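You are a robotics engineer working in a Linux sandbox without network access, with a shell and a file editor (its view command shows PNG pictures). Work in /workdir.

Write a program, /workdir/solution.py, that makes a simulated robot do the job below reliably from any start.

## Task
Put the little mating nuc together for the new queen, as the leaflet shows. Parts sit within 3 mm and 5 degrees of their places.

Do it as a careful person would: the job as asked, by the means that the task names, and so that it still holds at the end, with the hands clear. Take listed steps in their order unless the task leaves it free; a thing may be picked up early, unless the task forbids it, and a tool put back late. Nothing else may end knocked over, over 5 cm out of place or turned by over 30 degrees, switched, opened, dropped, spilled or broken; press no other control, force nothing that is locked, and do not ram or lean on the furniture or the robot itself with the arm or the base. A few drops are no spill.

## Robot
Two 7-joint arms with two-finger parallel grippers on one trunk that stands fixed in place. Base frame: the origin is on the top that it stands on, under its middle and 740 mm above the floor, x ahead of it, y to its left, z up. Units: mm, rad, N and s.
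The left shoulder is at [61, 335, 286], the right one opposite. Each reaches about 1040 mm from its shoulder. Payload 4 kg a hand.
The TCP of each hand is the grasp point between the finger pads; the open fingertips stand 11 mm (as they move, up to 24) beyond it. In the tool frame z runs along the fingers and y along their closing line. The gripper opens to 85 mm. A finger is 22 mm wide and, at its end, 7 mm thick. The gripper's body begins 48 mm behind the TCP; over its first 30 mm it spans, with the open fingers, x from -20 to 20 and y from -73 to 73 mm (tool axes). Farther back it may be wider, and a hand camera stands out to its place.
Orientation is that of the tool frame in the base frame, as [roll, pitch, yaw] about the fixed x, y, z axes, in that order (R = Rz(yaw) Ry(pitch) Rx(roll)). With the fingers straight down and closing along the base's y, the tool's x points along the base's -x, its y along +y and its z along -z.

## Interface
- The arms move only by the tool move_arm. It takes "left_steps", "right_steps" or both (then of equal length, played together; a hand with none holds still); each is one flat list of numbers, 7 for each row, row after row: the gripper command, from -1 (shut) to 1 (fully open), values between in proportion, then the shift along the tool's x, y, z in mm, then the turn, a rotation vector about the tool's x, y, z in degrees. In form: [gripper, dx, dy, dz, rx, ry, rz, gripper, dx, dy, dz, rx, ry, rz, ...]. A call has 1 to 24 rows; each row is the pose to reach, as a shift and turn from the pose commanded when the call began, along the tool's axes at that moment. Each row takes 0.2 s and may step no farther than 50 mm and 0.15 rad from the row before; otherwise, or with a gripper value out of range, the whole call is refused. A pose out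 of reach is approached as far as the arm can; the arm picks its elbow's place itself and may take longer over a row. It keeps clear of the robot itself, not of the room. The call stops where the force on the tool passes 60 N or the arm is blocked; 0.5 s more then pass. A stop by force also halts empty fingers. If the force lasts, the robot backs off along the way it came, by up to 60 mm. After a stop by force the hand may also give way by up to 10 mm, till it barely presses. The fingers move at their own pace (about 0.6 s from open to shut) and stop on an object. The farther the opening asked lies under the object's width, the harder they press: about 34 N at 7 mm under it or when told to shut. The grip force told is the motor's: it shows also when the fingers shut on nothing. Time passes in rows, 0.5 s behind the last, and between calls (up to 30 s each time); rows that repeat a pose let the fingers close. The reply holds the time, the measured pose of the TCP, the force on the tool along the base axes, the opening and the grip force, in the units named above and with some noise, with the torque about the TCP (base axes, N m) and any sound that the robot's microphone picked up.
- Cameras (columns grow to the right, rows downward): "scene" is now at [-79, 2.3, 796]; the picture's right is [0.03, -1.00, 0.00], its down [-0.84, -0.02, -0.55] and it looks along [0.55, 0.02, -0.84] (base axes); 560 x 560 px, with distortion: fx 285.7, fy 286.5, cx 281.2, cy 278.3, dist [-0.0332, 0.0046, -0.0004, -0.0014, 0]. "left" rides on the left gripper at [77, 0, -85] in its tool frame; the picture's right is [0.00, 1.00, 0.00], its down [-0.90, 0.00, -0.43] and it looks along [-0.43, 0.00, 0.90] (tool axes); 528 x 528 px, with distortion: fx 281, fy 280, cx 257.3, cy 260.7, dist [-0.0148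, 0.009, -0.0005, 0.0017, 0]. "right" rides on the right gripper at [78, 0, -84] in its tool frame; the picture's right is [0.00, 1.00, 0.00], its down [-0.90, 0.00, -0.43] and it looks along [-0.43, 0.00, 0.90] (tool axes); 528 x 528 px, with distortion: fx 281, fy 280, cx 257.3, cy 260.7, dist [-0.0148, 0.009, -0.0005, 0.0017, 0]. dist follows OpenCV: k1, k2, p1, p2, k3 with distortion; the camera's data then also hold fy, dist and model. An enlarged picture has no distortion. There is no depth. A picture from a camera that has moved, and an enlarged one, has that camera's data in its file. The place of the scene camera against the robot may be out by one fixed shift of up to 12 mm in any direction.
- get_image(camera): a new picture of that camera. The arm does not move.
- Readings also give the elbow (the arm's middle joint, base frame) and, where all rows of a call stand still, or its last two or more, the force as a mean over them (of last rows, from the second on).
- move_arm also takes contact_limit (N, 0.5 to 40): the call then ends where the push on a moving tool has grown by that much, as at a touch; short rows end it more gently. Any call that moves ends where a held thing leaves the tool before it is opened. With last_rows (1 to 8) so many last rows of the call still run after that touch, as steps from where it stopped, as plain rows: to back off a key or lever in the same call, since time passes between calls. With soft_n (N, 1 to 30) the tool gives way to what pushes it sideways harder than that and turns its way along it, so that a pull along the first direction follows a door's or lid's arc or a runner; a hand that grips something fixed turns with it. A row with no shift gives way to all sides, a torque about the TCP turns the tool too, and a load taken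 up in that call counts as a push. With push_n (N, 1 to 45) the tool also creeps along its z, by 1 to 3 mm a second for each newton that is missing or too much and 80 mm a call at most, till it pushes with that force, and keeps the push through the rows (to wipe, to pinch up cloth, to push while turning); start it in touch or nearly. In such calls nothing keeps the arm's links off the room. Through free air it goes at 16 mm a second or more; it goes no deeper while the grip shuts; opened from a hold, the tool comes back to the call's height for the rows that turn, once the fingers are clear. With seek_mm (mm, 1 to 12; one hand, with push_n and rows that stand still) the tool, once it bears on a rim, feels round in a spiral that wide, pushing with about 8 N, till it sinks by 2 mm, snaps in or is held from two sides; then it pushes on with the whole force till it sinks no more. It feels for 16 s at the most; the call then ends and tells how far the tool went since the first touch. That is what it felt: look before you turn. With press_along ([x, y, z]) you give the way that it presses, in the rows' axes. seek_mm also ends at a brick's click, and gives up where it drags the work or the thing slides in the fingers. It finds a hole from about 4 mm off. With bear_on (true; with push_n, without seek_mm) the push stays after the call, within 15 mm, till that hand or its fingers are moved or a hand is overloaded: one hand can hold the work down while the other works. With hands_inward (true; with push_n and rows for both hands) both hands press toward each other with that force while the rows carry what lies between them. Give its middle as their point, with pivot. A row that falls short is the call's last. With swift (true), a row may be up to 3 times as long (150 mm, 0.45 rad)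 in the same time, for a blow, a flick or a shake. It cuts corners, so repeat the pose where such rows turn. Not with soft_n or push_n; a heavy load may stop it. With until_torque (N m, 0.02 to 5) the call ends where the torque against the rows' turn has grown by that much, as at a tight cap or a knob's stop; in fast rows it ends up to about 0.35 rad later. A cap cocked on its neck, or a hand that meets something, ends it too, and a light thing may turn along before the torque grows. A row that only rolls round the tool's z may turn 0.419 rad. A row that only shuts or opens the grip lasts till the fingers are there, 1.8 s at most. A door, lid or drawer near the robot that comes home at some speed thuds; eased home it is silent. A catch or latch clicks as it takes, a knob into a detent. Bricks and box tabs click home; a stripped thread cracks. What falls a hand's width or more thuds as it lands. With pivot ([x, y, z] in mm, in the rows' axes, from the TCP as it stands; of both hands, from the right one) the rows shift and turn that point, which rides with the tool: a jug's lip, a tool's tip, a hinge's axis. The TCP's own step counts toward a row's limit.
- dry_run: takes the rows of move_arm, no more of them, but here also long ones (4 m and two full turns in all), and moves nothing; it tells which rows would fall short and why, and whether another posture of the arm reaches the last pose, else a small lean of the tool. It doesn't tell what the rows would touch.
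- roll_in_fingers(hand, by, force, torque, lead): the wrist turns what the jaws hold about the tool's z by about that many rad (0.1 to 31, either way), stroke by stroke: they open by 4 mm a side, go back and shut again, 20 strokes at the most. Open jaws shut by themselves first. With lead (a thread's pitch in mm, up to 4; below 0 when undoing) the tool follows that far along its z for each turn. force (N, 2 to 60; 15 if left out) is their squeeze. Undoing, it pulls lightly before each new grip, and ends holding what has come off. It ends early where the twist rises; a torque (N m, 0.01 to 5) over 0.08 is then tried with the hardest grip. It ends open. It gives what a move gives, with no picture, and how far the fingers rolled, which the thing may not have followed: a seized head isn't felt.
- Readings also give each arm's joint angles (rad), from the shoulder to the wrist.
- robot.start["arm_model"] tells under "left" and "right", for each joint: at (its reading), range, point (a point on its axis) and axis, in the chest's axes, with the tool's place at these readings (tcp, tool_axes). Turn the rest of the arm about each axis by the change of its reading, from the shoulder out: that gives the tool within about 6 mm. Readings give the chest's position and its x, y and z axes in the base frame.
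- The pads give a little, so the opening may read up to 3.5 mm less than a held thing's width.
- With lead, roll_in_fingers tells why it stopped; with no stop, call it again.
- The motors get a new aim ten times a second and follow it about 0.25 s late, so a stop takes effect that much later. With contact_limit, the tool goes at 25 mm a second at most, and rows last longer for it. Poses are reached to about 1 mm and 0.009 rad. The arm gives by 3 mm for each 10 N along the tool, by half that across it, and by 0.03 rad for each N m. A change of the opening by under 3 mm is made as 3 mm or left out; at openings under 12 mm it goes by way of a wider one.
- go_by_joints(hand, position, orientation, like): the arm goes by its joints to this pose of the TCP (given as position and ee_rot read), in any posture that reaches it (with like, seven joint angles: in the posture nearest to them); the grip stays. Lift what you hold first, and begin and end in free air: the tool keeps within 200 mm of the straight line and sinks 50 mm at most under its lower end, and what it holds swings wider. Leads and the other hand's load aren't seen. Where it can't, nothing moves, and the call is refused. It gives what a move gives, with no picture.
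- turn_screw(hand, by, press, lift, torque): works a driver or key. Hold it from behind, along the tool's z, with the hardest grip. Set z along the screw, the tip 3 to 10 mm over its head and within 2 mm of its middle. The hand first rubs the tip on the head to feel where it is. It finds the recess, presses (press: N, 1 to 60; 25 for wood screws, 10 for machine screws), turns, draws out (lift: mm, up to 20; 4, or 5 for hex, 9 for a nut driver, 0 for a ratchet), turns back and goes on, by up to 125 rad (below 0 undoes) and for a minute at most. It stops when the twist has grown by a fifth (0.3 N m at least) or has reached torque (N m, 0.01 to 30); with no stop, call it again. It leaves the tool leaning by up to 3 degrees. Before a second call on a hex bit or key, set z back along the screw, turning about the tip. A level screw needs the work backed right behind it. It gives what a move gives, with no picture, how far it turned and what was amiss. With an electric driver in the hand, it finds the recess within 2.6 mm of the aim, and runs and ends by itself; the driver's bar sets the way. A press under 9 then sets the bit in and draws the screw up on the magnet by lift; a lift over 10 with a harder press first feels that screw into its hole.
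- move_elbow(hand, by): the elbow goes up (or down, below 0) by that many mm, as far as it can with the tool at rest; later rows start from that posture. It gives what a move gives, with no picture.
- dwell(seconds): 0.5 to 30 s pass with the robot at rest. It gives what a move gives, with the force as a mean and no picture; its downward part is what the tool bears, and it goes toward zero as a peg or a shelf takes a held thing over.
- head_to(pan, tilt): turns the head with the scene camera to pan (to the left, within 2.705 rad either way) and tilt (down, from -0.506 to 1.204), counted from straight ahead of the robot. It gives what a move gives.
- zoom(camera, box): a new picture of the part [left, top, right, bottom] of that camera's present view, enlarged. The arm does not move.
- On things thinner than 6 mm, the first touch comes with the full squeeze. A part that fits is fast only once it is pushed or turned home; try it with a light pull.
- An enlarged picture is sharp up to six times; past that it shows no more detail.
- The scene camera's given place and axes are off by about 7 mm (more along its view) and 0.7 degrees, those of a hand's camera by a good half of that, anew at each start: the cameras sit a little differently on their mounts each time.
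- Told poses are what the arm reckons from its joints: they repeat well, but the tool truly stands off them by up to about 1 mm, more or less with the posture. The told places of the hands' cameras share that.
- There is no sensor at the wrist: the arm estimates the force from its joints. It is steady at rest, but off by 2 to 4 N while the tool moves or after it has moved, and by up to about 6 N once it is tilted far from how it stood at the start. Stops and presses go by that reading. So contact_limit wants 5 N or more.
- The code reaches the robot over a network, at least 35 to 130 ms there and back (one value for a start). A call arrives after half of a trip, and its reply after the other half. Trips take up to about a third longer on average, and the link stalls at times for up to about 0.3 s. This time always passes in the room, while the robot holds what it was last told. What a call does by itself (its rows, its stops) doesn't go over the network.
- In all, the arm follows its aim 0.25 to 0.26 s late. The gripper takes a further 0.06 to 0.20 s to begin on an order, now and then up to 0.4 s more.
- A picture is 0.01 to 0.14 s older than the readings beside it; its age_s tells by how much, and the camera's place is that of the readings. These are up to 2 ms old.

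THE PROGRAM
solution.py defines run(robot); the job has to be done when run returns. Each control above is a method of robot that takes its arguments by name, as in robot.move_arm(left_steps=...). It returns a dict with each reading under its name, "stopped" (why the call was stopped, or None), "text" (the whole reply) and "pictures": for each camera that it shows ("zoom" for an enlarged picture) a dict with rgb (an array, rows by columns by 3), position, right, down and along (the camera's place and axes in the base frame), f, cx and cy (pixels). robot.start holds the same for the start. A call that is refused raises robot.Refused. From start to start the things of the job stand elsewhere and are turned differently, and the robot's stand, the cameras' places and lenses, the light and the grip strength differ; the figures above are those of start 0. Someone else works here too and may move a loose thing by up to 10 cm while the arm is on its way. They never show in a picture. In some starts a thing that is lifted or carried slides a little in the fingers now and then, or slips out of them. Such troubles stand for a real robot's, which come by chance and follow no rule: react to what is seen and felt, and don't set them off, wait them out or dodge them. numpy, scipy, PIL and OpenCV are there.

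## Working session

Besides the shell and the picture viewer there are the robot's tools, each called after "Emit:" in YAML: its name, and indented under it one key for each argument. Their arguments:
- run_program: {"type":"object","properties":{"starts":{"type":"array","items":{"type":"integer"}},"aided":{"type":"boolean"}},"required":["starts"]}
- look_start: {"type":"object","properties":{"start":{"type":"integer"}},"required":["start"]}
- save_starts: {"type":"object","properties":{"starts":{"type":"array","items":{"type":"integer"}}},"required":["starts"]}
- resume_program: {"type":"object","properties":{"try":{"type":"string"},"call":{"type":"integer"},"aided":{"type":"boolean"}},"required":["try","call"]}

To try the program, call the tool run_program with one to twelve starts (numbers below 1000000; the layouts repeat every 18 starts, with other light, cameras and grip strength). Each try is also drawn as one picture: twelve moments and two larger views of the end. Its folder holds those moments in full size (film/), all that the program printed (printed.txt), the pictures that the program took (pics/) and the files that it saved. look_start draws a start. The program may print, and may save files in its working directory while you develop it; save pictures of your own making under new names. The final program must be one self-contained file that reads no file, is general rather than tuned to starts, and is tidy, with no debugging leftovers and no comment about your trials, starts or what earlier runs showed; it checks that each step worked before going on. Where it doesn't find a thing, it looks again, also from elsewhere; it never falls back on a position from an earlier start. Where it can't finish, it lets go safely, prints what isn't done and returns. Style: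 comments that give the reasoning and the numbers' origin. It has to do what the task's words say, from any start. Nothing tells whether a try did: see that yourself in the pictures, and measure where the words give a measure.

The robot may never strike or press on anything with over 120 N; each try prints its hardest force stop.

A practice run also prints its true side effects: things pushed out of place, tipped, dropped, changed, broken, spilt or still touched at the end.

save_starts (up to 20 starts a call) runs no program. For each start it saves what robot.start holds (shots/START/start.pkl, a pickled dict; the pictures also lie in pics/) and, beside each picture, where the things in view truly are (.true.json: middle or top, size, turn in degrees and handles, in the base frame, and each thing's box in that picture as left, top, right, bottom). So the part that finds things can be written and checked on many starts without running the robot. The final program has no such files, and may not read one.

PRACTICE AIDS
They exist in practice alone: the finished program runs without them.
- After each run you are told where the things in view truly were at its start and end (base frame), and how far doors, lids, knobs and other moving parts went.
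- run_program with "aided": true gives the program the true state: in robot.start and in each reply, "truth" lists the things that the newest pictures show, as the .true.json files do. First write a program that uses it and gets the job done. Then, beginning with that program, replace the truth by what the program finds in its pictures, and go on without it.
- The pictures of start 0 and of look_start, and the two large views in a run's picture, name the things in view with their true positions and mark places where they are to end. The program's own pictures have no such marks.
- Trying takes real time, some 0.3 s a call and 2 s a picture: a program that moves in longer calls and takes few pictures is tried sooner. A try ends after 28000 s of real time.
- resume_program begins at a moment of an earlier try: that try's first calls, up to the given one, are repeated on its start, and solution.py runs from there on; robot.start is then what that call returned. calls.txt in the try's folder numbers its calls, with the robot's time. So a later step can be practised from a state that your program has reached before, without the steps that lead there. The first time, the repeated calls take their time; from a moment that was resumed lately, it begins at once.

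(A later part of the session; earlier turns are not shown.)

```bash
cd /workdir && export OMP_NUM_THREADS=1 OPENBLAS_NUM_THREADS=1 && for r in 19 27 40; do echo "== $r"; python lg.py 010_start$r 0-3 200 | grep "best\|plan\|!!!!\|DROP\|jaws<\|jaws " | cut -c1-170 | head -24; done
```

```text
== 19
== plan queen excluder left w 12 28 cost 0.0 (0.0 0.0 101.5|180.0 0.0 90.0) lean 1 0.4s
#30 t72 l jaws n=1 err [ 0.1 -0.1 0. ] 0.00 F [1. 1.5 0.1] o12.0 
 DROP queen excluder (-380.1 -60.2 126.9|0.2 1.5 -0.3)
!!!! Trouble('the queen excluder has left the fingers')
 best queen excluder spot 0.62 0.62 0.51 0.50 0.17 0.13 0.03 (277.1 -207.9 28.5|178.4 81.6 -54.7) v14r v15r
 best queen excluder inspect 0.46 0.45 0.45 0.24 (277.7 -208.0 27.5|-179.4 -82.2 126.3)
 best queen excluder inspect 0.46 0.45 0.30 0.28 (277.7 -208.0 27.5|-179.4 -82.2 126.3)
== no plan 0.1s
== no plan 2.0s
!!!! Trouble('there is no way to take the queen excluder and put it in')
 best queen excluder spot 0.65 0.64 0.57 0.57 0.35 0.29 0.01 (277.9 -208.3 26.7|177.8 -81.9 129.1) v23r v24r
 best queen excluder inspect 0.41 0.41 0.39 0.25 (277.4 -207.5 27.9|178.0 -81.7 128.8)
 best queen excluder inspect 0.41 0.39 0.25 0.24 (277.4 -207.5 27.9|177.9 -81.7 128.9)
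== no plan 0.1s
== no plan 2.0s
!!!! Trouble('there is no way to take the queen excluder and put it in')
 best queen excluder inspect 0.47 0.47 0.28 0.12 (277.4 -207.4 27.8|179.5 -81.5 127.4)
 best queen excluder inspect 0.48 0.47 0.28 0.26 (277.4 -207.4 27.8|179.5 -81.5 127.4)
== no plan 0.1s
== no plan 2.0s
!!!! Trouble('there is no way to take the queen excluder and put it in')
== 27
== plan queen excluder right w 12 28 cost 0.0 (0.0 0.0 101.5|180.0 0.0 -90.0) lean 2 0.2s
#31 t89 r jaws n=1 err [-0.1 0. -0.2] 0.00 F [-0.5 0. -0.2] o11.9 
 DROP queen excluder (-348.9 -126.0 126.1|0.0 2.1 -0.0)
!!!! Trouble('the queen excluder has left the fingers')
 best queen excluder spot 0.55 0.55 0.45 0.41 0.17 0.16 0.01 (497.0 -302.8 11.3|0.4 87.4 177.3) v14r v15r
 best queen excluder inspect 0.59 0.58 0.58 0.24 (497.0 -303.3 10.5|2.0 -86.4 -5.1)
 best queen excluder inspect 0.59 0.58 0.25 0.25 (497.0 -303.3 10.5|2.0 -86.4 -5.1)
== no plan 0.6s
== plan queen excluder right w 10 26 cost 6.0 (26.8 -20.0 80.0|90.0 0.0 -90.0) lean 4 2.0s
#49 t116 r jaws n=1 err [0.4 0.2 2.5] 0.11 F [-1.7 -0.4 4.9] o0.0 
#50 t118 r jaws n=1 err [0.1 0. 0.1] 0.11 F [-0.5 0. -0.7] o25.8 
!!!! Trouble('the right hand got no proper grip on the queen excluder')
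 best queen excluder spot 0.59 0.59 0.45 0.44 0.42 0.21 0.00 (497.5 -303.9 10.7|-4.4 86.6 172.3) v24r v25r
 best queen excluder inspect 0.54 0.52 0.33 0.32 (497.8 -303.5 10.1|13.4 86.5 -169.9)
 best queen excluder inspect 0.52 0.51 0.34 0.34 (497.8 -303.3 10.0|13.1 86.5 -170.3)
== no plan 0.5s
== plan queen excluder right w 10 26 cost 7.0 (-27.8 11.7 79.5|88.6 -0.0 92.4) lean 6 2.2s
#79 t177 r jaws n=1 err [1. 0.3 1.9] 0.53 F [-0.6 1.2 4.9] o0.0 
#80 t178 r jaws n=1 err [0.1 0. 0.1] 0.06 F [-0.2 0.5 -0.7] o25.8 
!!!! Trouble('the right hand got no proper grip on the queen excluder')
 best queen excluder inspect 0.47 0.46 0.22 0.22 (498.4 -302.0 10.8|1.7 -86.5 -3.9)
 best queen excluder inspect 0.47 0.46 0.22 0.22 (498.4 -302.0 10.8|1.7 -86.5 -3.8)
== no plan 0.5s
== plan queen excluder right w 10 26 cost 6.0 (26.8 -20.0 80.0|-90.0 0.0 90.0) lean 3 2.4s
== 40
== plan queen excluder left w 12 28 cost 0.0 (0.0 0.0 101.5|180.0 0.0 -90.0) lean 2 0.2s
#34 t103 l jaws n=1 err [0. 0. 0.3] 0.00 F [-0.9 2. 0.3] o12.2 
 DROP queen excluder (-265.8 -96.0 126.3|0.4 1.6 -0.2)
!!!! Trouble('the queen excluder has left the fingers')
 best queen excluder spot 0.20 0.19 0.15 0.15 0.14 0.01 0.00 (302.6 -131.9 73.9|-101.4 -17.7 -133.3) v14r v15r
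 best queen excluder inspect 0.25 0.24 0.11 0.03 (322.3 -178.3 9.4|0.1 -16.4 -134.6)
 best queen excluder inspect 0.25 0.25 0.25 0.23 (322.3 -178.3 9.3|0.1 -16.4 -134.6)
== no plan 0.8s
== no plan 6.5s
!!!! Trouble('there is no way to take the queen excluder and put it in')
 best queen excluder spot 0.22 0.12 0.11 0.11 0.08 0.05 0.01 (321.6 -178.2 18.3|-0.3 -22.4 -135.1) v23r v24r
 best queen excluder inspect 0.37 0.20 0.08 0.00 (323.1 -178.2 8.3|0.4 -16.1 -134.4)
 best queen excluder inspect 0.37 0.37 0.23 0.23 (323.1 -178.1 8.5|0.3 -16.1 -134.5)
== no plan 0.8s
== no plan 6.2s
!!!! Trouble('there is no way to take the queen excluder and put it in')
 best queen excluder inspect 0.32 0.18 0.18 0.00 (324.0 -177.9 12.8|0.1 -16.2 -134.5)
 best queen excluder inspect 0.34 0.33 0.23 0.21 (324.1 -177.8 13.2|-0.0 16.2 45.4)
== no plan 0.5s
== plan queen excluder right w 12 28 cost 1.5 (-1.9 -23.1 107.0|-174.7 -1.4 -90.0) lean 11 4.4s
#79 t210 r jaws n=1 err [ 0.2 0. -0.1] 0.00 F [-0.3 0.1 0.5] o0.0 
#80 t211 r jaws n=1 err [0. 0. 0.] 0.06 F [-0.3 -0.1 0.4] o28.1 
!!!! Trouble('the right hand got no proper grip on the queen excluder')
```

```bash
cd /workdir && export OMP_NUM_THREADS=1 OPENBLAS_NUM_THREADS=1 && python ov.py 010_start19 14 010_start27 14 010_start40 14 010_start19 15 010_start27 15 010_start40 15
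```

```text
(no output)
```

View /workdir/m.png

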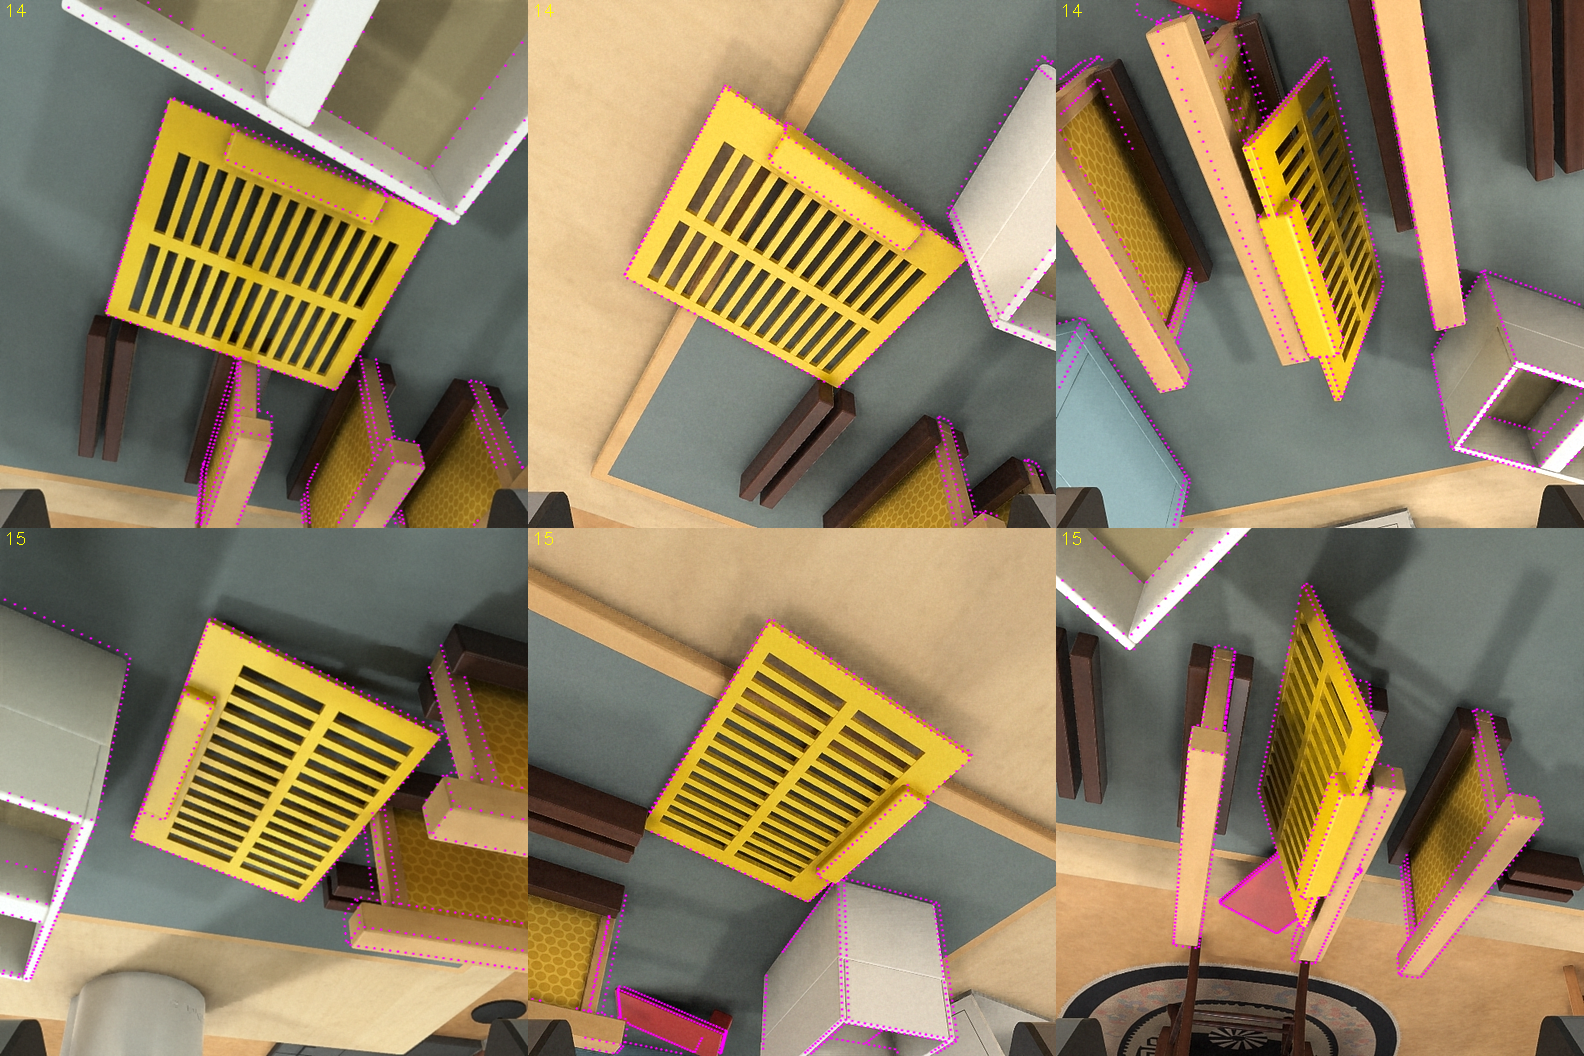

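```bash
cd /workdir && export OMP_NUM_THREADS=1 OPENBLAS_NUM_THREADS=1 && python lg.py 010_start19 | tail -12 | cut -c1-110; python lg.py 010_start19 16-19 400 | grep "best\|plan\|!!!!\|DROP\|jaws<\|jaws \|ENTRY" | cut -c1-170 | awk '!/ENTRY/ || c++%4==0' | head -40
```

```text
14 entrance slide t 546 584 entries 5 
15 crown board t 589 613 entries 1 
16 cork t 623 636 entries 0 'the cork has left the fingers'
17 cell plug t 641 835 entries 32 'the cell plug does not go in'
18 cell plug t 838 900 entries 5 
19 cork t 905 1040 entries 31 'the cork does not go in'
20 cork t 1048 1179 entries 33 'the cork does not go in'
21 cork t 1187 1198 entries 0 'there is no place to lay the cork down'
22 cork t 1212 1336 entries 33 'the cork does not go in'
23 cork t 1344 1355 entries 0 'there is no place to lay the cork down'
24 cork t 1369 1432 entries 3 'the cork does not go in'
25 roof t 1435 1475 entries 2 
== plan cork left w 34 50 cost 0.0 (0.0 0.0 35.3|180.0 0.0 120.0) lean 0 1.6s
#364 t627 l jaws n=1 err [-0.2 -0.2 0.6] 0.00 F [ 1.6 1.1 -1.1] o33.2 
 DROP cork (70.9 -36.8 133.6|0.1 0.2 0.2)
!!!! Trouble('the cork has left the fingers')
== plan cell plug right w 24 40 cost 0.9 (-3.8 -6.5 47.2|180.0 22.0 -120.0) lean 22 2.3s
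#375 t650 r jaws n=1 err [ 0.1 -0.2 -0.3] 0.11 F [-4. -0.6 -1.7] o23.6 
 ENTRY cell plug False (10.7 18.5 7.4|46.6 -22.8 -9.9)
 ENTRY cell plug False (10.2 18.1 6.1|41.5 -21.1 -8.0)
 ENTRY cell plug False (9.0 18.3 7.2|44.9 -22.2 -9.2)
!!!! Trouble('the cell plug does not go in')
 best nuc body inspect 0.28 0.28 0.21 0.21 0.08 0.08 (501.6 36.3 9.1|0.0 -0.1 44.6)
 ENTRY cell plug (0.2 0.3 2.1|-0.1 -0.1 0.1)
#548 t898 r jaws<let_go n=1 err [-0.1 -0.3 0.1] 0.06 F [-2.6 0.1 -2.8] o29.3 
 best cork spot 0.45 0.44 0.42 0.42 0.38 0.33 0.00 (587.4 53.5 119.2|-47.5 -34.8 24.0) v239l v240l
 best cork inspect 0.53 0.40 0.38 0.35 (586.9 55.1 115.2|-33.6 -31.6 18.7)
 best cork inspect 0.51 0.51 0.42 0.39 (586.8 55.5 115.1|-31.9 -30.6 19.3)
== plan cork left w 34 42 cost 0.0 (0.0 0.0 35.3|180.0 0.0 -90.0) lean 43 2.0s
#567 t942 l jaws n=1 err [-0.2 0. 0.3] 0.00 F [-0.3 1.7 -1.8] o33.6 
 ENTRY cork False (-0.3 0.4 5.7|0.3 0.2 -0.2)
 ENTRY cork False (-1.2 -0.9 5.8|0.3 0.1 -0.3)
!!!! Trouble('the cork does not go in')
```

```bash
cd /workdir; ls; wc -l src/*.py; ls runs | tail -30
```

```text
body.pkl
build.py
c1.py
c2.py
c3.py
c4.py
c5.py
cal1.pkl
cal13.pkl
cal2.pkl
cal4.pkl
cal7.pkl
col.pkl
data.py
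dbg.py
dev.py
dimfit.py
drop.py
e1.py
ed.py
lg.py
lib0.py
lib1.py
m.png
m1.png
mont.py
mos.py
nd.py
ov.py
p1.py
p10.py
p2.py
p3.py
p4.py
p5.py
p6.py
p7.py
p8.py
p9.py
pics
rect.py
rp.py
runs
shots
sim.py
solution.py
src
st.py
start0
t1.py
t10.py
t11.py
t12.py
t2.py
t20.py
t21.py
t22.py
t23.py
t24.py
t25.py
t26.py
t3.py
t4.py
t5.py
t6.py
t7.py
t8.py
t9.py
tab.py
x1.py
    19 src/00_head.py
   247 src/a_geo.py
   128 src/b_parts.py
   274 src/c_view.py
   190 src/d_find.py
    95 src/e_arm.py
   124 src/f_grips.py
   257 src/g_cell.py
   218 src/h_watch.py
   494 src/i_job.py
  2046 total
008_start0
008_start1
008_start11
008_start13
008_start2
008_start3
008_start7
009_start18
009_start20
009_start22
009_start23
009_start24
009_start25
009_start26
009_start29
009_start31
009_start32
009_start34
010_start19
010_start27
010_start28
010_start30
010_start33
010_start35
010_start36
010_start38
010_start40
010_start41
010_start43
sim_start20
```

```bash
cd /workdir; cat src/00_head.py src/a_geo.py src/b_parts.py
```

```text
"""Put the mating nuc together in the leaflet's order: body, queen excluder, feeder, three comb frames, the two slides,
crown board, cork and cell plug, roof.

Every thing is modelled as a few convex solids. It is found in the pictures by its colours, and placed by fitting the
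model's edges to the pictures' edges. The fits have a millimetre of play or less, so a carried part and the nuc are
measured in the same pictures, and the part is lowered by feel. A part that lies awkwardly is passed from hand to hand.
After any trouble the part and the nuc are sought anew, and the step begins again from where they are then.
"""
import heapq
import itertools
from contextlib import contextmanager, suppress
from functools import cached_property, lru_cache

import cv2
import numpy as np
from scipy.spatial import ConvexHull
from scipy.spatial.transform import Rotation


# ---------------------------------------------------------------- poses (4 x 4 matrices, mm)

EX, EY, EZ = np.eye(3)
RANDOM = np.random.default_rng(1)


def unit(v):
    v = np.asarray(v, float)
    return v / (np.linalg.norm(v, axis=-1, keepdims=True) + 1e-12)


def pose(p=(0, 0, 0), R=None):
    T = np.eye(4)
    T[:3, 3] = p
    if R is not None:
        T[:3, :3] = R
    return T


def rot(vector):
    return cv2.Rodrigues(np.asarray(vector, float))[0]


def rotvec(R):
    return Rotation.from_matrix(R[:3, :3]).as_rotvec()


def turn(axis, degrees):
    return pose(R=rot(unit(axis) * np.radians(degrees)))


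def shift(x=0.0, y=0.0, z=0.0):
    return pose((x, y, z))


def inv(T):
    return pose(-T[:3, :3].T @ T[:3, 3], T[:3, :3].T)


def apply(T, points):
    return np.asarray(points) @ T[:3, :3].T + T[:3, 3]


def angle(A, B):
    """Degrees between the orientations of two poses."""
    return np.degrees(np.arccos(np.clip((np.sum(A[:3, :3] * B[:3, :3]) - 1) / 2, -1, 1)))


def apart(A, B):
    return np.linalg.norm(A[:3, 3] - B[:3, 3])


def heading(T):
    return np.degrees(np.arctan2(T[1, 0], T[0, 0]))


def tilt(T):
    return np.degrees(np.arccos(np.clip(T[2, 2], -1, 1)))


def nudged(T, step):
    """T shifted by step[:3] and turned about its own origin by step[3:], both in the parent's axes."""
    return pose(T[:3, 3] + step[:3], rot(step[3:]) @ T[:3, :3])


def step_between(A, B):
    return np.concatenate([B[:3, 3] - A[:3, 3], rotvec(B[:3, :3] @ A[:3, :3].T)])


def even_directions(count):
    z, a = 1 - (2 * np.arange(count) + 1) / count, np.arange(count) * np.pi * (3 - np.sqrt(5))
    return np.c_[np.sqrt(1 - z * z) * np.cos(a), np.sqrt(1 - z * z) * np.sin(a), z]


DIRECTIONS = even_directions(150)


# ---------------------------------------------------------------- shapes made of convex solids

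class Solid:
    """A convex solid between two matching polygons; round ones show no creases along their side."""

    def __init__(self, low, high, colour, round_=False):
        self.low, self.high = np.array(low, float), np.array(high, float)
        self.colour, self.round = colour, round_
        self.corners = np.vstack([self.low, self.high])
        middle = self.corners.mean(0)
        anchors = np.vstack([self.low, self.low[:1], self.high[:1]])
        cap = np.cross(self.low[1] - self.low[0], self.low[2] - self.low[1])
        normals = unit(np.vstack([np.cross(np.roll(self.low, -1, 0) - self.low, self.high - self.low), cap, cap]))
        self.normals = normals * np.sign(np.sum(normals * (anchors - middle), 1))[:, None]
        self.offsets = np.sum(self.normals * anchors, 1)

    def edges(self):
        """Each edge as (start, end, normal of one face, normal of the other, is it a crease)."""
        n, N = len(self.low), self.normals
        for i in range(n):
            j = (i + 1) % n
            yield self.low[i], self.low[j], N[i], N[n], True
            yield self.high[i], self.high[j], N[i], N[n + 1], True
            yield self.low[i], self.high[i], N[i], N[i - 1], not self.round

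    def skin(self, gap):
        """Points spread over the faces, about gap apart, and the normal at each."""
        def spread(length):
            count = max(1, int(round(length / gap)))
            return (np.arange(count) + 0.5) / count

        n, points, normals = len(self.low), [], []
        for i in range(n):
            a, b, c, d = self.low[i], self.low[(i + 1) % n], self.high[i], self.high[(i + 1) % n]
            side = np.linalg.norm(b - a)
            if self.round and i % max(1, int(gap / side)):
                continue
            for u in spread(side):
                for v in spread(np.linalg.norm(c - a)):
                    points.append((a + u * (b - a)) * (1 - v) + (c + u * (d - c)) * v)
                    normals.append(self.normals[i])
        for ring, normal in ((self.low, self.normals[n]), (self.high, self.normals[n + 1])):
            e1 = unit(ring[1] - ring[0])
            e2 = np.cross(normal, e1)
            u, v = (ring - ring[0]) @ e1, (ring - ring[0]) @ e2
            for a in u.min() + spread(np.ptp(u)) * np.ptp(u):
                for b in v.min() + spread(np.ptp(v)) * np.ptp(v):
                    p = ring[0] + a * e1 + b * e2
                    if np.all(self.normals @ p - self.offsets < 1e-6):
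                        points.append(p)
                        normals.append(normal)
        return np.array(points), np.array(normals)


def box(x0, x1, y0, y1, z0, z1, colour=None):
    ring = [(x0, y0), (x1, y0), (x1, y1), (x0, y1)]
    return Solid([(x, y, z0) for x, y in ring], [(x, y, z1) for x, y in ring], colour)


def cone(r0, r1, z0, z1, colour=None, x=0.0, y=0.0, sides=24):
    a = np.arange(sides) * 2 * np.pi / sides
    low, high = ([(x + r * np.cos(t), y + r * np.sin(t), z) for t in a] for r, z in ((r0, z0), (r1, z1)))
    return Solid(low, high, colour, round_=True)


class Shape:
    """A union of solids, with sample points along its edges and over its skin."""

    def __init__(self, solids, gap=3.0, holes=(), clear=False):
        self.solids, self.gap, self.holes, self.clear = solids, gap, holes, clear
        self.normals = np.vstack([s.normals for s in solids]).astype(np.float32)
        self.offsets = np.concatenate([s.offsets for s in solids]).astype(np.float32)
        self.firsts = np.cumsum([0] + [len(s.offsets) for s in solids[:-1]])
        self.corners = np.vstack([s.corners for s in solids])
        self.low, self.high = self.corners.min(0), self.corners.max(0)
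        self.middle = (self.low + self.high) / 2
        self.radius = np.linalg.norm(self.corners - self.middle, axis=1).max()

    def distances(self, points):
        """For each point and solid: how far outside the point is (a lower bound; below 0 inside)."""
        return np.maximum.reduceat(points.astype(np.float32) @ self.normals.T - self.offsets, self.firsts, axis=1)

    def distance(self, points):
        return self.distances(points).min(1)

    def entries(self, starts, ends, inset=0.0):
        """For each line and solid: at which share of the line it enters the solid, or inf."""
        first = np.atleast_2d(starts).astype(np.float32) @ self.normals.T - self.offsets + np.float32(inset)
        rate = ends.astype(np.float32) @ self.normals.T - self.offsets + np.float32(inset) - first
        rate[np.abs(rate) < 1e-6] = 1e-6
        cross = -first / rate
        enter = np.maximum(np.maximum.reduceat(np.where(rate < 0, cross, 0), self.firsts, axis=1), 0)
        leave = np.minimum(np.minimum.reduceat(np.where(rate > 0, cross, 1), self.firsts, axis=1), 1)
        return np.where(enter < leave, enter, np.inf)

    def hides(self, eye, points, inset=0.15):
        """Which of the points does the shape hide from the eye?"""
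        return self.entries(eye, points, inset).min(1) < np.inf

    def colour_on(self, starts, ends):
        """The number of the first colour that each line meets, or -1."""
        entries = self.entries(starts, ends)
        numbers = np.array([COLOUR_NUMBER[s.colour] for s in self.solids])
        return np.where(entries.min(1) < np.inf, numbers[entries.argmin(1)], -1)

    @cached_property
    def edges(self):
        """Samples along the edges, without the seams where solids of one colour join."""
        rows = []
        for solid in self.solids:
            for a, b, n1, n2, crease in solid.edges():
                count = max(1, int(round(np.linalg.norm(b - a) / self.gap)))
                rows += [(a + (k + 0.5) / count * (b - a), unit(b - a), n1, n2, crease, solid.colour)
                         for k in range(count)]
        points, along, n1, n2, crease, colour = (np.array(c) for c in zip(*rows))
        alike = colour[:, None] == np.array([s.colour for s in self.solids])
        keep = self.distance(points) > -0.05
        for side in (n1 - 0.5 * n2, n2 - 0.5 * n1):
            keep &= ~np.any((self.distances(points + 0.3 * side) < 0) & alike, axis=1) | ~crease
        edges = dict(points=points[keep], along=along[keep], n1=n1[keep], n2=n2[keep], crease=crease[keep],
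                     colour=colour[keep])
        for x, y, z, r in self.holes:
            a = np.linspace(0, 2 * np.pi, int(4 * np.pi * r / self.gap), endpoint=False)
            out = np.c_[np.cos(a), np.sin(a), 0 * a]
            ring = dict(points=(x, y, z) + r * out, along=np.cross(EZ, out), n1=np.tile(EZ, (len(a), 1)), n2=-out,
                        crease=np.ones(len(a), bool), colour=np.full(len(a), self.solids[0].colour))
            edges = {key: np.concatenate([edges[key], ring[key]]) for key in edges}
        return edges

    @cached_property
    def skin(self):
        """Samples over the faces that are open to the air."""
        parts = [s.skin(2 * self.gap) for s in self.solids]
        points, normals = (np.vstack(c) for c in zip(*parts))
        colour = np.concatenate([[COLOUR_NUMBER[s.colour]] * len(p) for s, (p, _) in zip(self.solids, parts)])
        keep = self.distance(points + 0.3 * normals) > 0
        return dict(points=points[keep], normals=normals[keep], colour=colour[keep])

    @cached_property
    def spots(self):
        """A few skin samples, and how much of the shape's picture each stands for when seen from each direction."""
        pick = RANDOM.permutation(len(self.skin["points"]))[:int(100 + self.radius / 2)]
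        points, normals, colour = (self.skin[key][pick] for key in ("points", "normals", "colour"))
        shares = np.array([np.maximum(normals @ d, 0) * ~self.hides(points + 1000 * d, points) for d in DIRECTIONS])
        return points, colour, (shares / shares.sum(1).max()).astype(np.float32)

    @cached_property
    def hull(self):
        corners = self.corners[ConvexHull(self.corners).vertices]
        return corners[np.unique(np.argmax(DIRECTIONS[::4] @ (corners - self.middle).T, 1))]

    @cached_property
    def probes(self):
        """Points enough to tell whether the shape touches something."""
        edge = self.edges["points"]
        return np.vstack([self.corners, edge[::max(1, len(edge) // 200)]])

    @cached_property
    def rests(self):
        """The turns in which the shape can lie on a flat top."""
        weight = self.skin["points"].mean(0)
        turns = []
        for plane in np.unique(np.round(ConvexHull(self.corners).equations, 4), axis=0):
            R = Rotation.align_vectors([-EZ], [plane[:3]])[0].as_matrix()
            foot = self.corners[self.corners @ plane[:3] + plane[3] > -0.1] @ R.T
            if cv2.pointPolygonTest(cv2.convexHull(foot[:, :2].astype(np.float32)), tuple(R[:2] @ weight), True) > 1:
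                turns.append(R)
        return np.array(turns)


# ---------------------------------------------------------------- the parts
# Sizes in mm, measured in close pictures. Each part's origin is the middle of its underside as it stands in the nuc.

# A colour is: log(red / green) and log(blue / green), both against the board's grey mat, the spread of each, and the
# range of the mean log level from deep shade to full light.
COLOURS = {
    "mat": (0.00, 0.00, 0.045, 0.04, 3.9, 4.95), "rack": (0.33, -0.10, 0.16, 0.09, 2.8, 4.5),
    "blue": (-0.08, 0.06, 0.05, 0.045, 4.2, 5.6), "white": (0.09, -0.02, 0.05, 0.06, 4.6, 5.7),
    "paper": (0.12, -0.07, 0.05, 0.07, 4.4, 5.6), "steel": (0.05, -0.02, 0.09, 0.09, 3.9, 5.5),
    "wood": (0.31, -0.33, 0.08, 0.09, 3.7, 5.4), "handle": (0.38, -0.35, 0.06, 0.08, 4.3, 5.3),
    "cork": (0.32, -0.34, 0.06, 0.07, 4.1, 5.3), "fondant": (0.18, -0.23, 0.05, 0.07, 4.0, 5.2),
    "comb": (0.34, -0.88, 0.11, 0.22, 3.6, 5.1), "yellow": (0.25, -1.15, 0.09, 0.32, 3.8, 5.4),
    "red": (1.03, -0.06, 0.22, 0.11, 3.5, 5.2), "green": (-0.50, -0.35, 0.18, 0.10, 3.4, 5.1),
    "orange": (0.62, -0.85, 0.12, 0.24, 3.9, 5.2), "black": (0.04, 0.03, 0.10, 0.08, 2.0, 4.35),
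    "pad": (0.05, -0.02, 0.15, 0.15, 2.0, 5.0), "clear": (0.01, 0.02, 0.11, 0.11, 4.5, 5.6),
}
COLOUR_NUMBER = {name: i for i, name in enumerate(COLOURS)}
COLOUR_TABLE = np.array(list(COLOURS.values()), np.float32)

MAT = 9.0  # the top of the board's mat
NOTCHES = (-72, -36, 0)  # along the body, for the frames
GROOVE = 26.1  # for the excluder
CHANNEL = 48  # to either side, on the outer wall, for the slides
FEED_HOLE, CELL_HOLE = 63, -18  # along the crown board


def prism(ring, axis, a, b, colour=None):
    """A polygon, given in the two other axes, drawn out along an axis from a to b."""
    return Solid(np.insert(np.array(ring, float), axis, a, 1), np.insert(np.array(ring, float), axis, b, 1), colour)


def body_shape():
    solids = [box(-94, 94, -54, 54, 0, 12, "wood")]
    for s in (1, -1):
        solids += [box(-108, 108, s * 61, s * 68, 0, 107, "blue"), box(s * 101, s * 108, -61, 61, 0, 107, "blue"),
                   box(-101, 101, s * 54, s * 61, 0, 85, "blue"), box(s * 94, s * 101, -54, 54, 0, 85, "blue"),
                   box(s * 94, s * 101, -61, 61, 85, 99, "wood"),
                   box(s * CHANNEL - 25, s * CHANNEL + 25, -75.6, -68, 4, 8, "steel")]
        for a, b in zip([-94] + [x + 6.75 for x in NOTCHES], [x - 6.75 for x in NOTCHES] + [94]):
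            tooth = [(a, 85), (b, 85), (b, 96), (b - 2 * (b < 94), 99), (a + 2 * (a > -94), 99), (a, 96)]
            solids.append(prism(tooth, 1, s * 54, s * 61, "steel"))
        for k in (1, -1):
            solids += [box(GROOVE + k * 2.25, GROOVE + k * 6.1, s * 48, s * 54, 12, 84.5, "wood"),
                       box(s * CHANNEL + k * 25, s * CHANNEL + k * 29, -75.6, -68, 4, 49, "steel"),
                       box(s * CHANNEL + k * 19, s * CHANNEL + k * 25, -75.6, -72.6, 8, 49, "steel")]
    return Shape(solids, 4)


def board_shape():
    """The board that the parts are laid out on, with its racks."""
    solids = [box(-430, 430, -160, 160, 0, 8.5, "wood"), box(-423, 423, -153, 153, 8.5, MAT, "mat"),
              cone(16.2, 16.2, MAT, 31, "rack", 50, -120), cone(21.2, 21.2, MAT, 31, "rack", 118, -120)]
    for s in (1, -1):
        solids += [box(x + s * 5.2, x + s * 12.2, -122, -28, MAT, 25, "rack") for x in (-175, -233, -291)]
        solids += [box(x - 23, x + 23, -115 + s * 2.2, -115 + s * 10, MAT, 28, "rack") for x in (-95, -20)]
        solids += [box(-349 + s * 2, -349 + s * 9, -115, -35, MAT, 25, "rack"),
                   box(275 + s * 66.8, 275 + s * 73.2, -143, -33, MAT, 19, "rack")]
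    return Shape(solids, 8)


def slide_shape(colour):
    return Shape([box(-24, 24, -1.5, 1.5, 0, 74, colour), box(-7, 7, -22.3, -1.5, 60, 74, colour)], 2)


BODY, BOARD = body_shape(), board_shape()
RACKS = Shape(BOARD.solids[2:])
LEAFLET = Shape([prism([(-96, 1), (-94, 0), (41, 264), (39, 265)], 0, -210, 210, "paper"),
                 box(-210, 210, -96, 96, 0, 2, "paper")], 10)
MAST = Shape([cone(55, 55, 0, 850, x=-15, sides=12)], 30)  # it carries the scene camera
FRAME = Shape([box(-6, 6, -60, 60, 66, 78, "wood"), box(-4, 4, -43, 43, 0, 7, "wood"),
               box(-2, 2, -43, 43, 7, 66, "comb"), *(box(-4, 4, s * 43, s * 48.5, 0, 66, "wood") for s in (1, -1))])
EXCLUDER = Shape([box(-1.5, 1.5, -53, 53, 0, 85, "yellow"), box(-6, 6, -30, 30, 75, 85, "yellow")])
FEEDER = Shape([box(-25, 25, -49, 49, 3, 46, "fondant"), box(-25, 25, -6, 6, 62, 74, "white"),
                box(-25, 25, -49, 49, 0, 3, "white"),
                *(box(s * 25, s * 28, -52, 52, 0, 74, "white") for s in (1, -1)),
                *(box(-25, 25, s * 49, s * 52, 0, 74, "white") for s in (1, -1))])
RED, GREEN = slide_shape("red"), slide_shape("green")
CROWN = Shape([box(-100, 100, -60, 60, 0, 3, "clear"), cone(7.5, 7.5, 3, 17, "black", 20)], 4,
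              holes=[(CELL_HOLE, 0, 3, 8), (FEED_HOLE, 0, 3, 13)], clear=True)
PLUG = Shape([cone(5, 7.5, 0, 6, "orange"), cone(7.5, 7.5, 6, 19.5, "orange"), cone(12, 12, 19.5, 33, "orange")], 2)
CORK = Shape([cone(11, 12, 0, 9, "cork"), cone(17, 17, 9, 22, "cork")], 2)
ROOF = Shape([box(-115, 115, -75, 75, 0, 32.5, "white"), box(-40, 40, -8, 8, 32.5, 52.5, "handle")], 5)


# ---------------------------------------------------------------- the gripper

def fingertip(opening):
    """How far the fingertips stand beyond the TCP: 11 mm when open, and they swing on links of 57.5 mm."""
    return 11 + np.sqrt(57.5 ** 2 - (37 - (85 - opening) / 2) ** 2) - 44


PADS = Shape([prism([(-11, -27), (11, -27), (11, 8.5), (9.5, 10), (-9.5, 10), (-11, 8.5)], 1, s * 42.5, s * 49, "pad")
              for s in (1, -1)], 1.5)  # of the open gripper, in its tool frame


@lru_cache(None)
def gripper_shape(opening, whole=True):
    """The gripper in its tool frame, as the other hand's camera shows it; not whole: what its own camera sees."""
    w, tip = opening / 2, fingertip(opening)
    solids = []
    for s in (1, -1):
        for half, ring in ((11, [(0, 0), (6.5, 0), (6.5, -39), (0, -39)]),
                           (8, [(6.5, -7), (12.5, -7), (27, -39), (6.5, -39)]),
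                           (14.5, [(0, -39), (27, -39), (33, -52), (33, -60), (0, -60)])):
            solids.append(prism([(s * (w + y), tip + z) for y, z in ring], 0, -half, half))
    swing = 0.68 - 0.8 * opening / 85  # of the 32 mm cranks that drive the fingers
    links = [(w + 33, tip - 60), (38 + 32 * np.cos(swing), -85 + 32 * np.sin(swing)), (45, -103)]
    solids.append(prism(links + [(-y, z) for y, z in links[::-1]], 0, -20, 20))
    if whole:
        solids += [cone(41, 41, -185, -90, sides=12), box(-54, -28, -17, 17, -122, -75),
                   box(38, 96, -21, 21, -122, -77), box(0, 74, -46, 46, -182, -143)]
    return Shape(solids)


@lru_cache(None)
def gripper_probes(opening):
    """Points over the gripper, and the room that each wants: none at the fingers, more where the model is coarse."""
    points, room = [], []
    for i, solid in enumerate(gripper_shape(opening).solids):
        gap, wanted = (4, 0) if i in (0, 3) else (7, 0) if i < 6 else (10, 1) if i == 6 else (22, 8)
        some = [a + (b - a) * np.linspace(0, 1, int(np.linalg.norm(b - a) / gap) + 2)[:-1, None]
                for a, b, *_ in solid.edges()]
        some = np.vstack(some + [solid.corners, solid.skin(1.5 * gap)[0]])
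        points.append(some)
        room.append(np.full(len(some), wanted))
    return np.vstack(points), np.concatenate(room)
```

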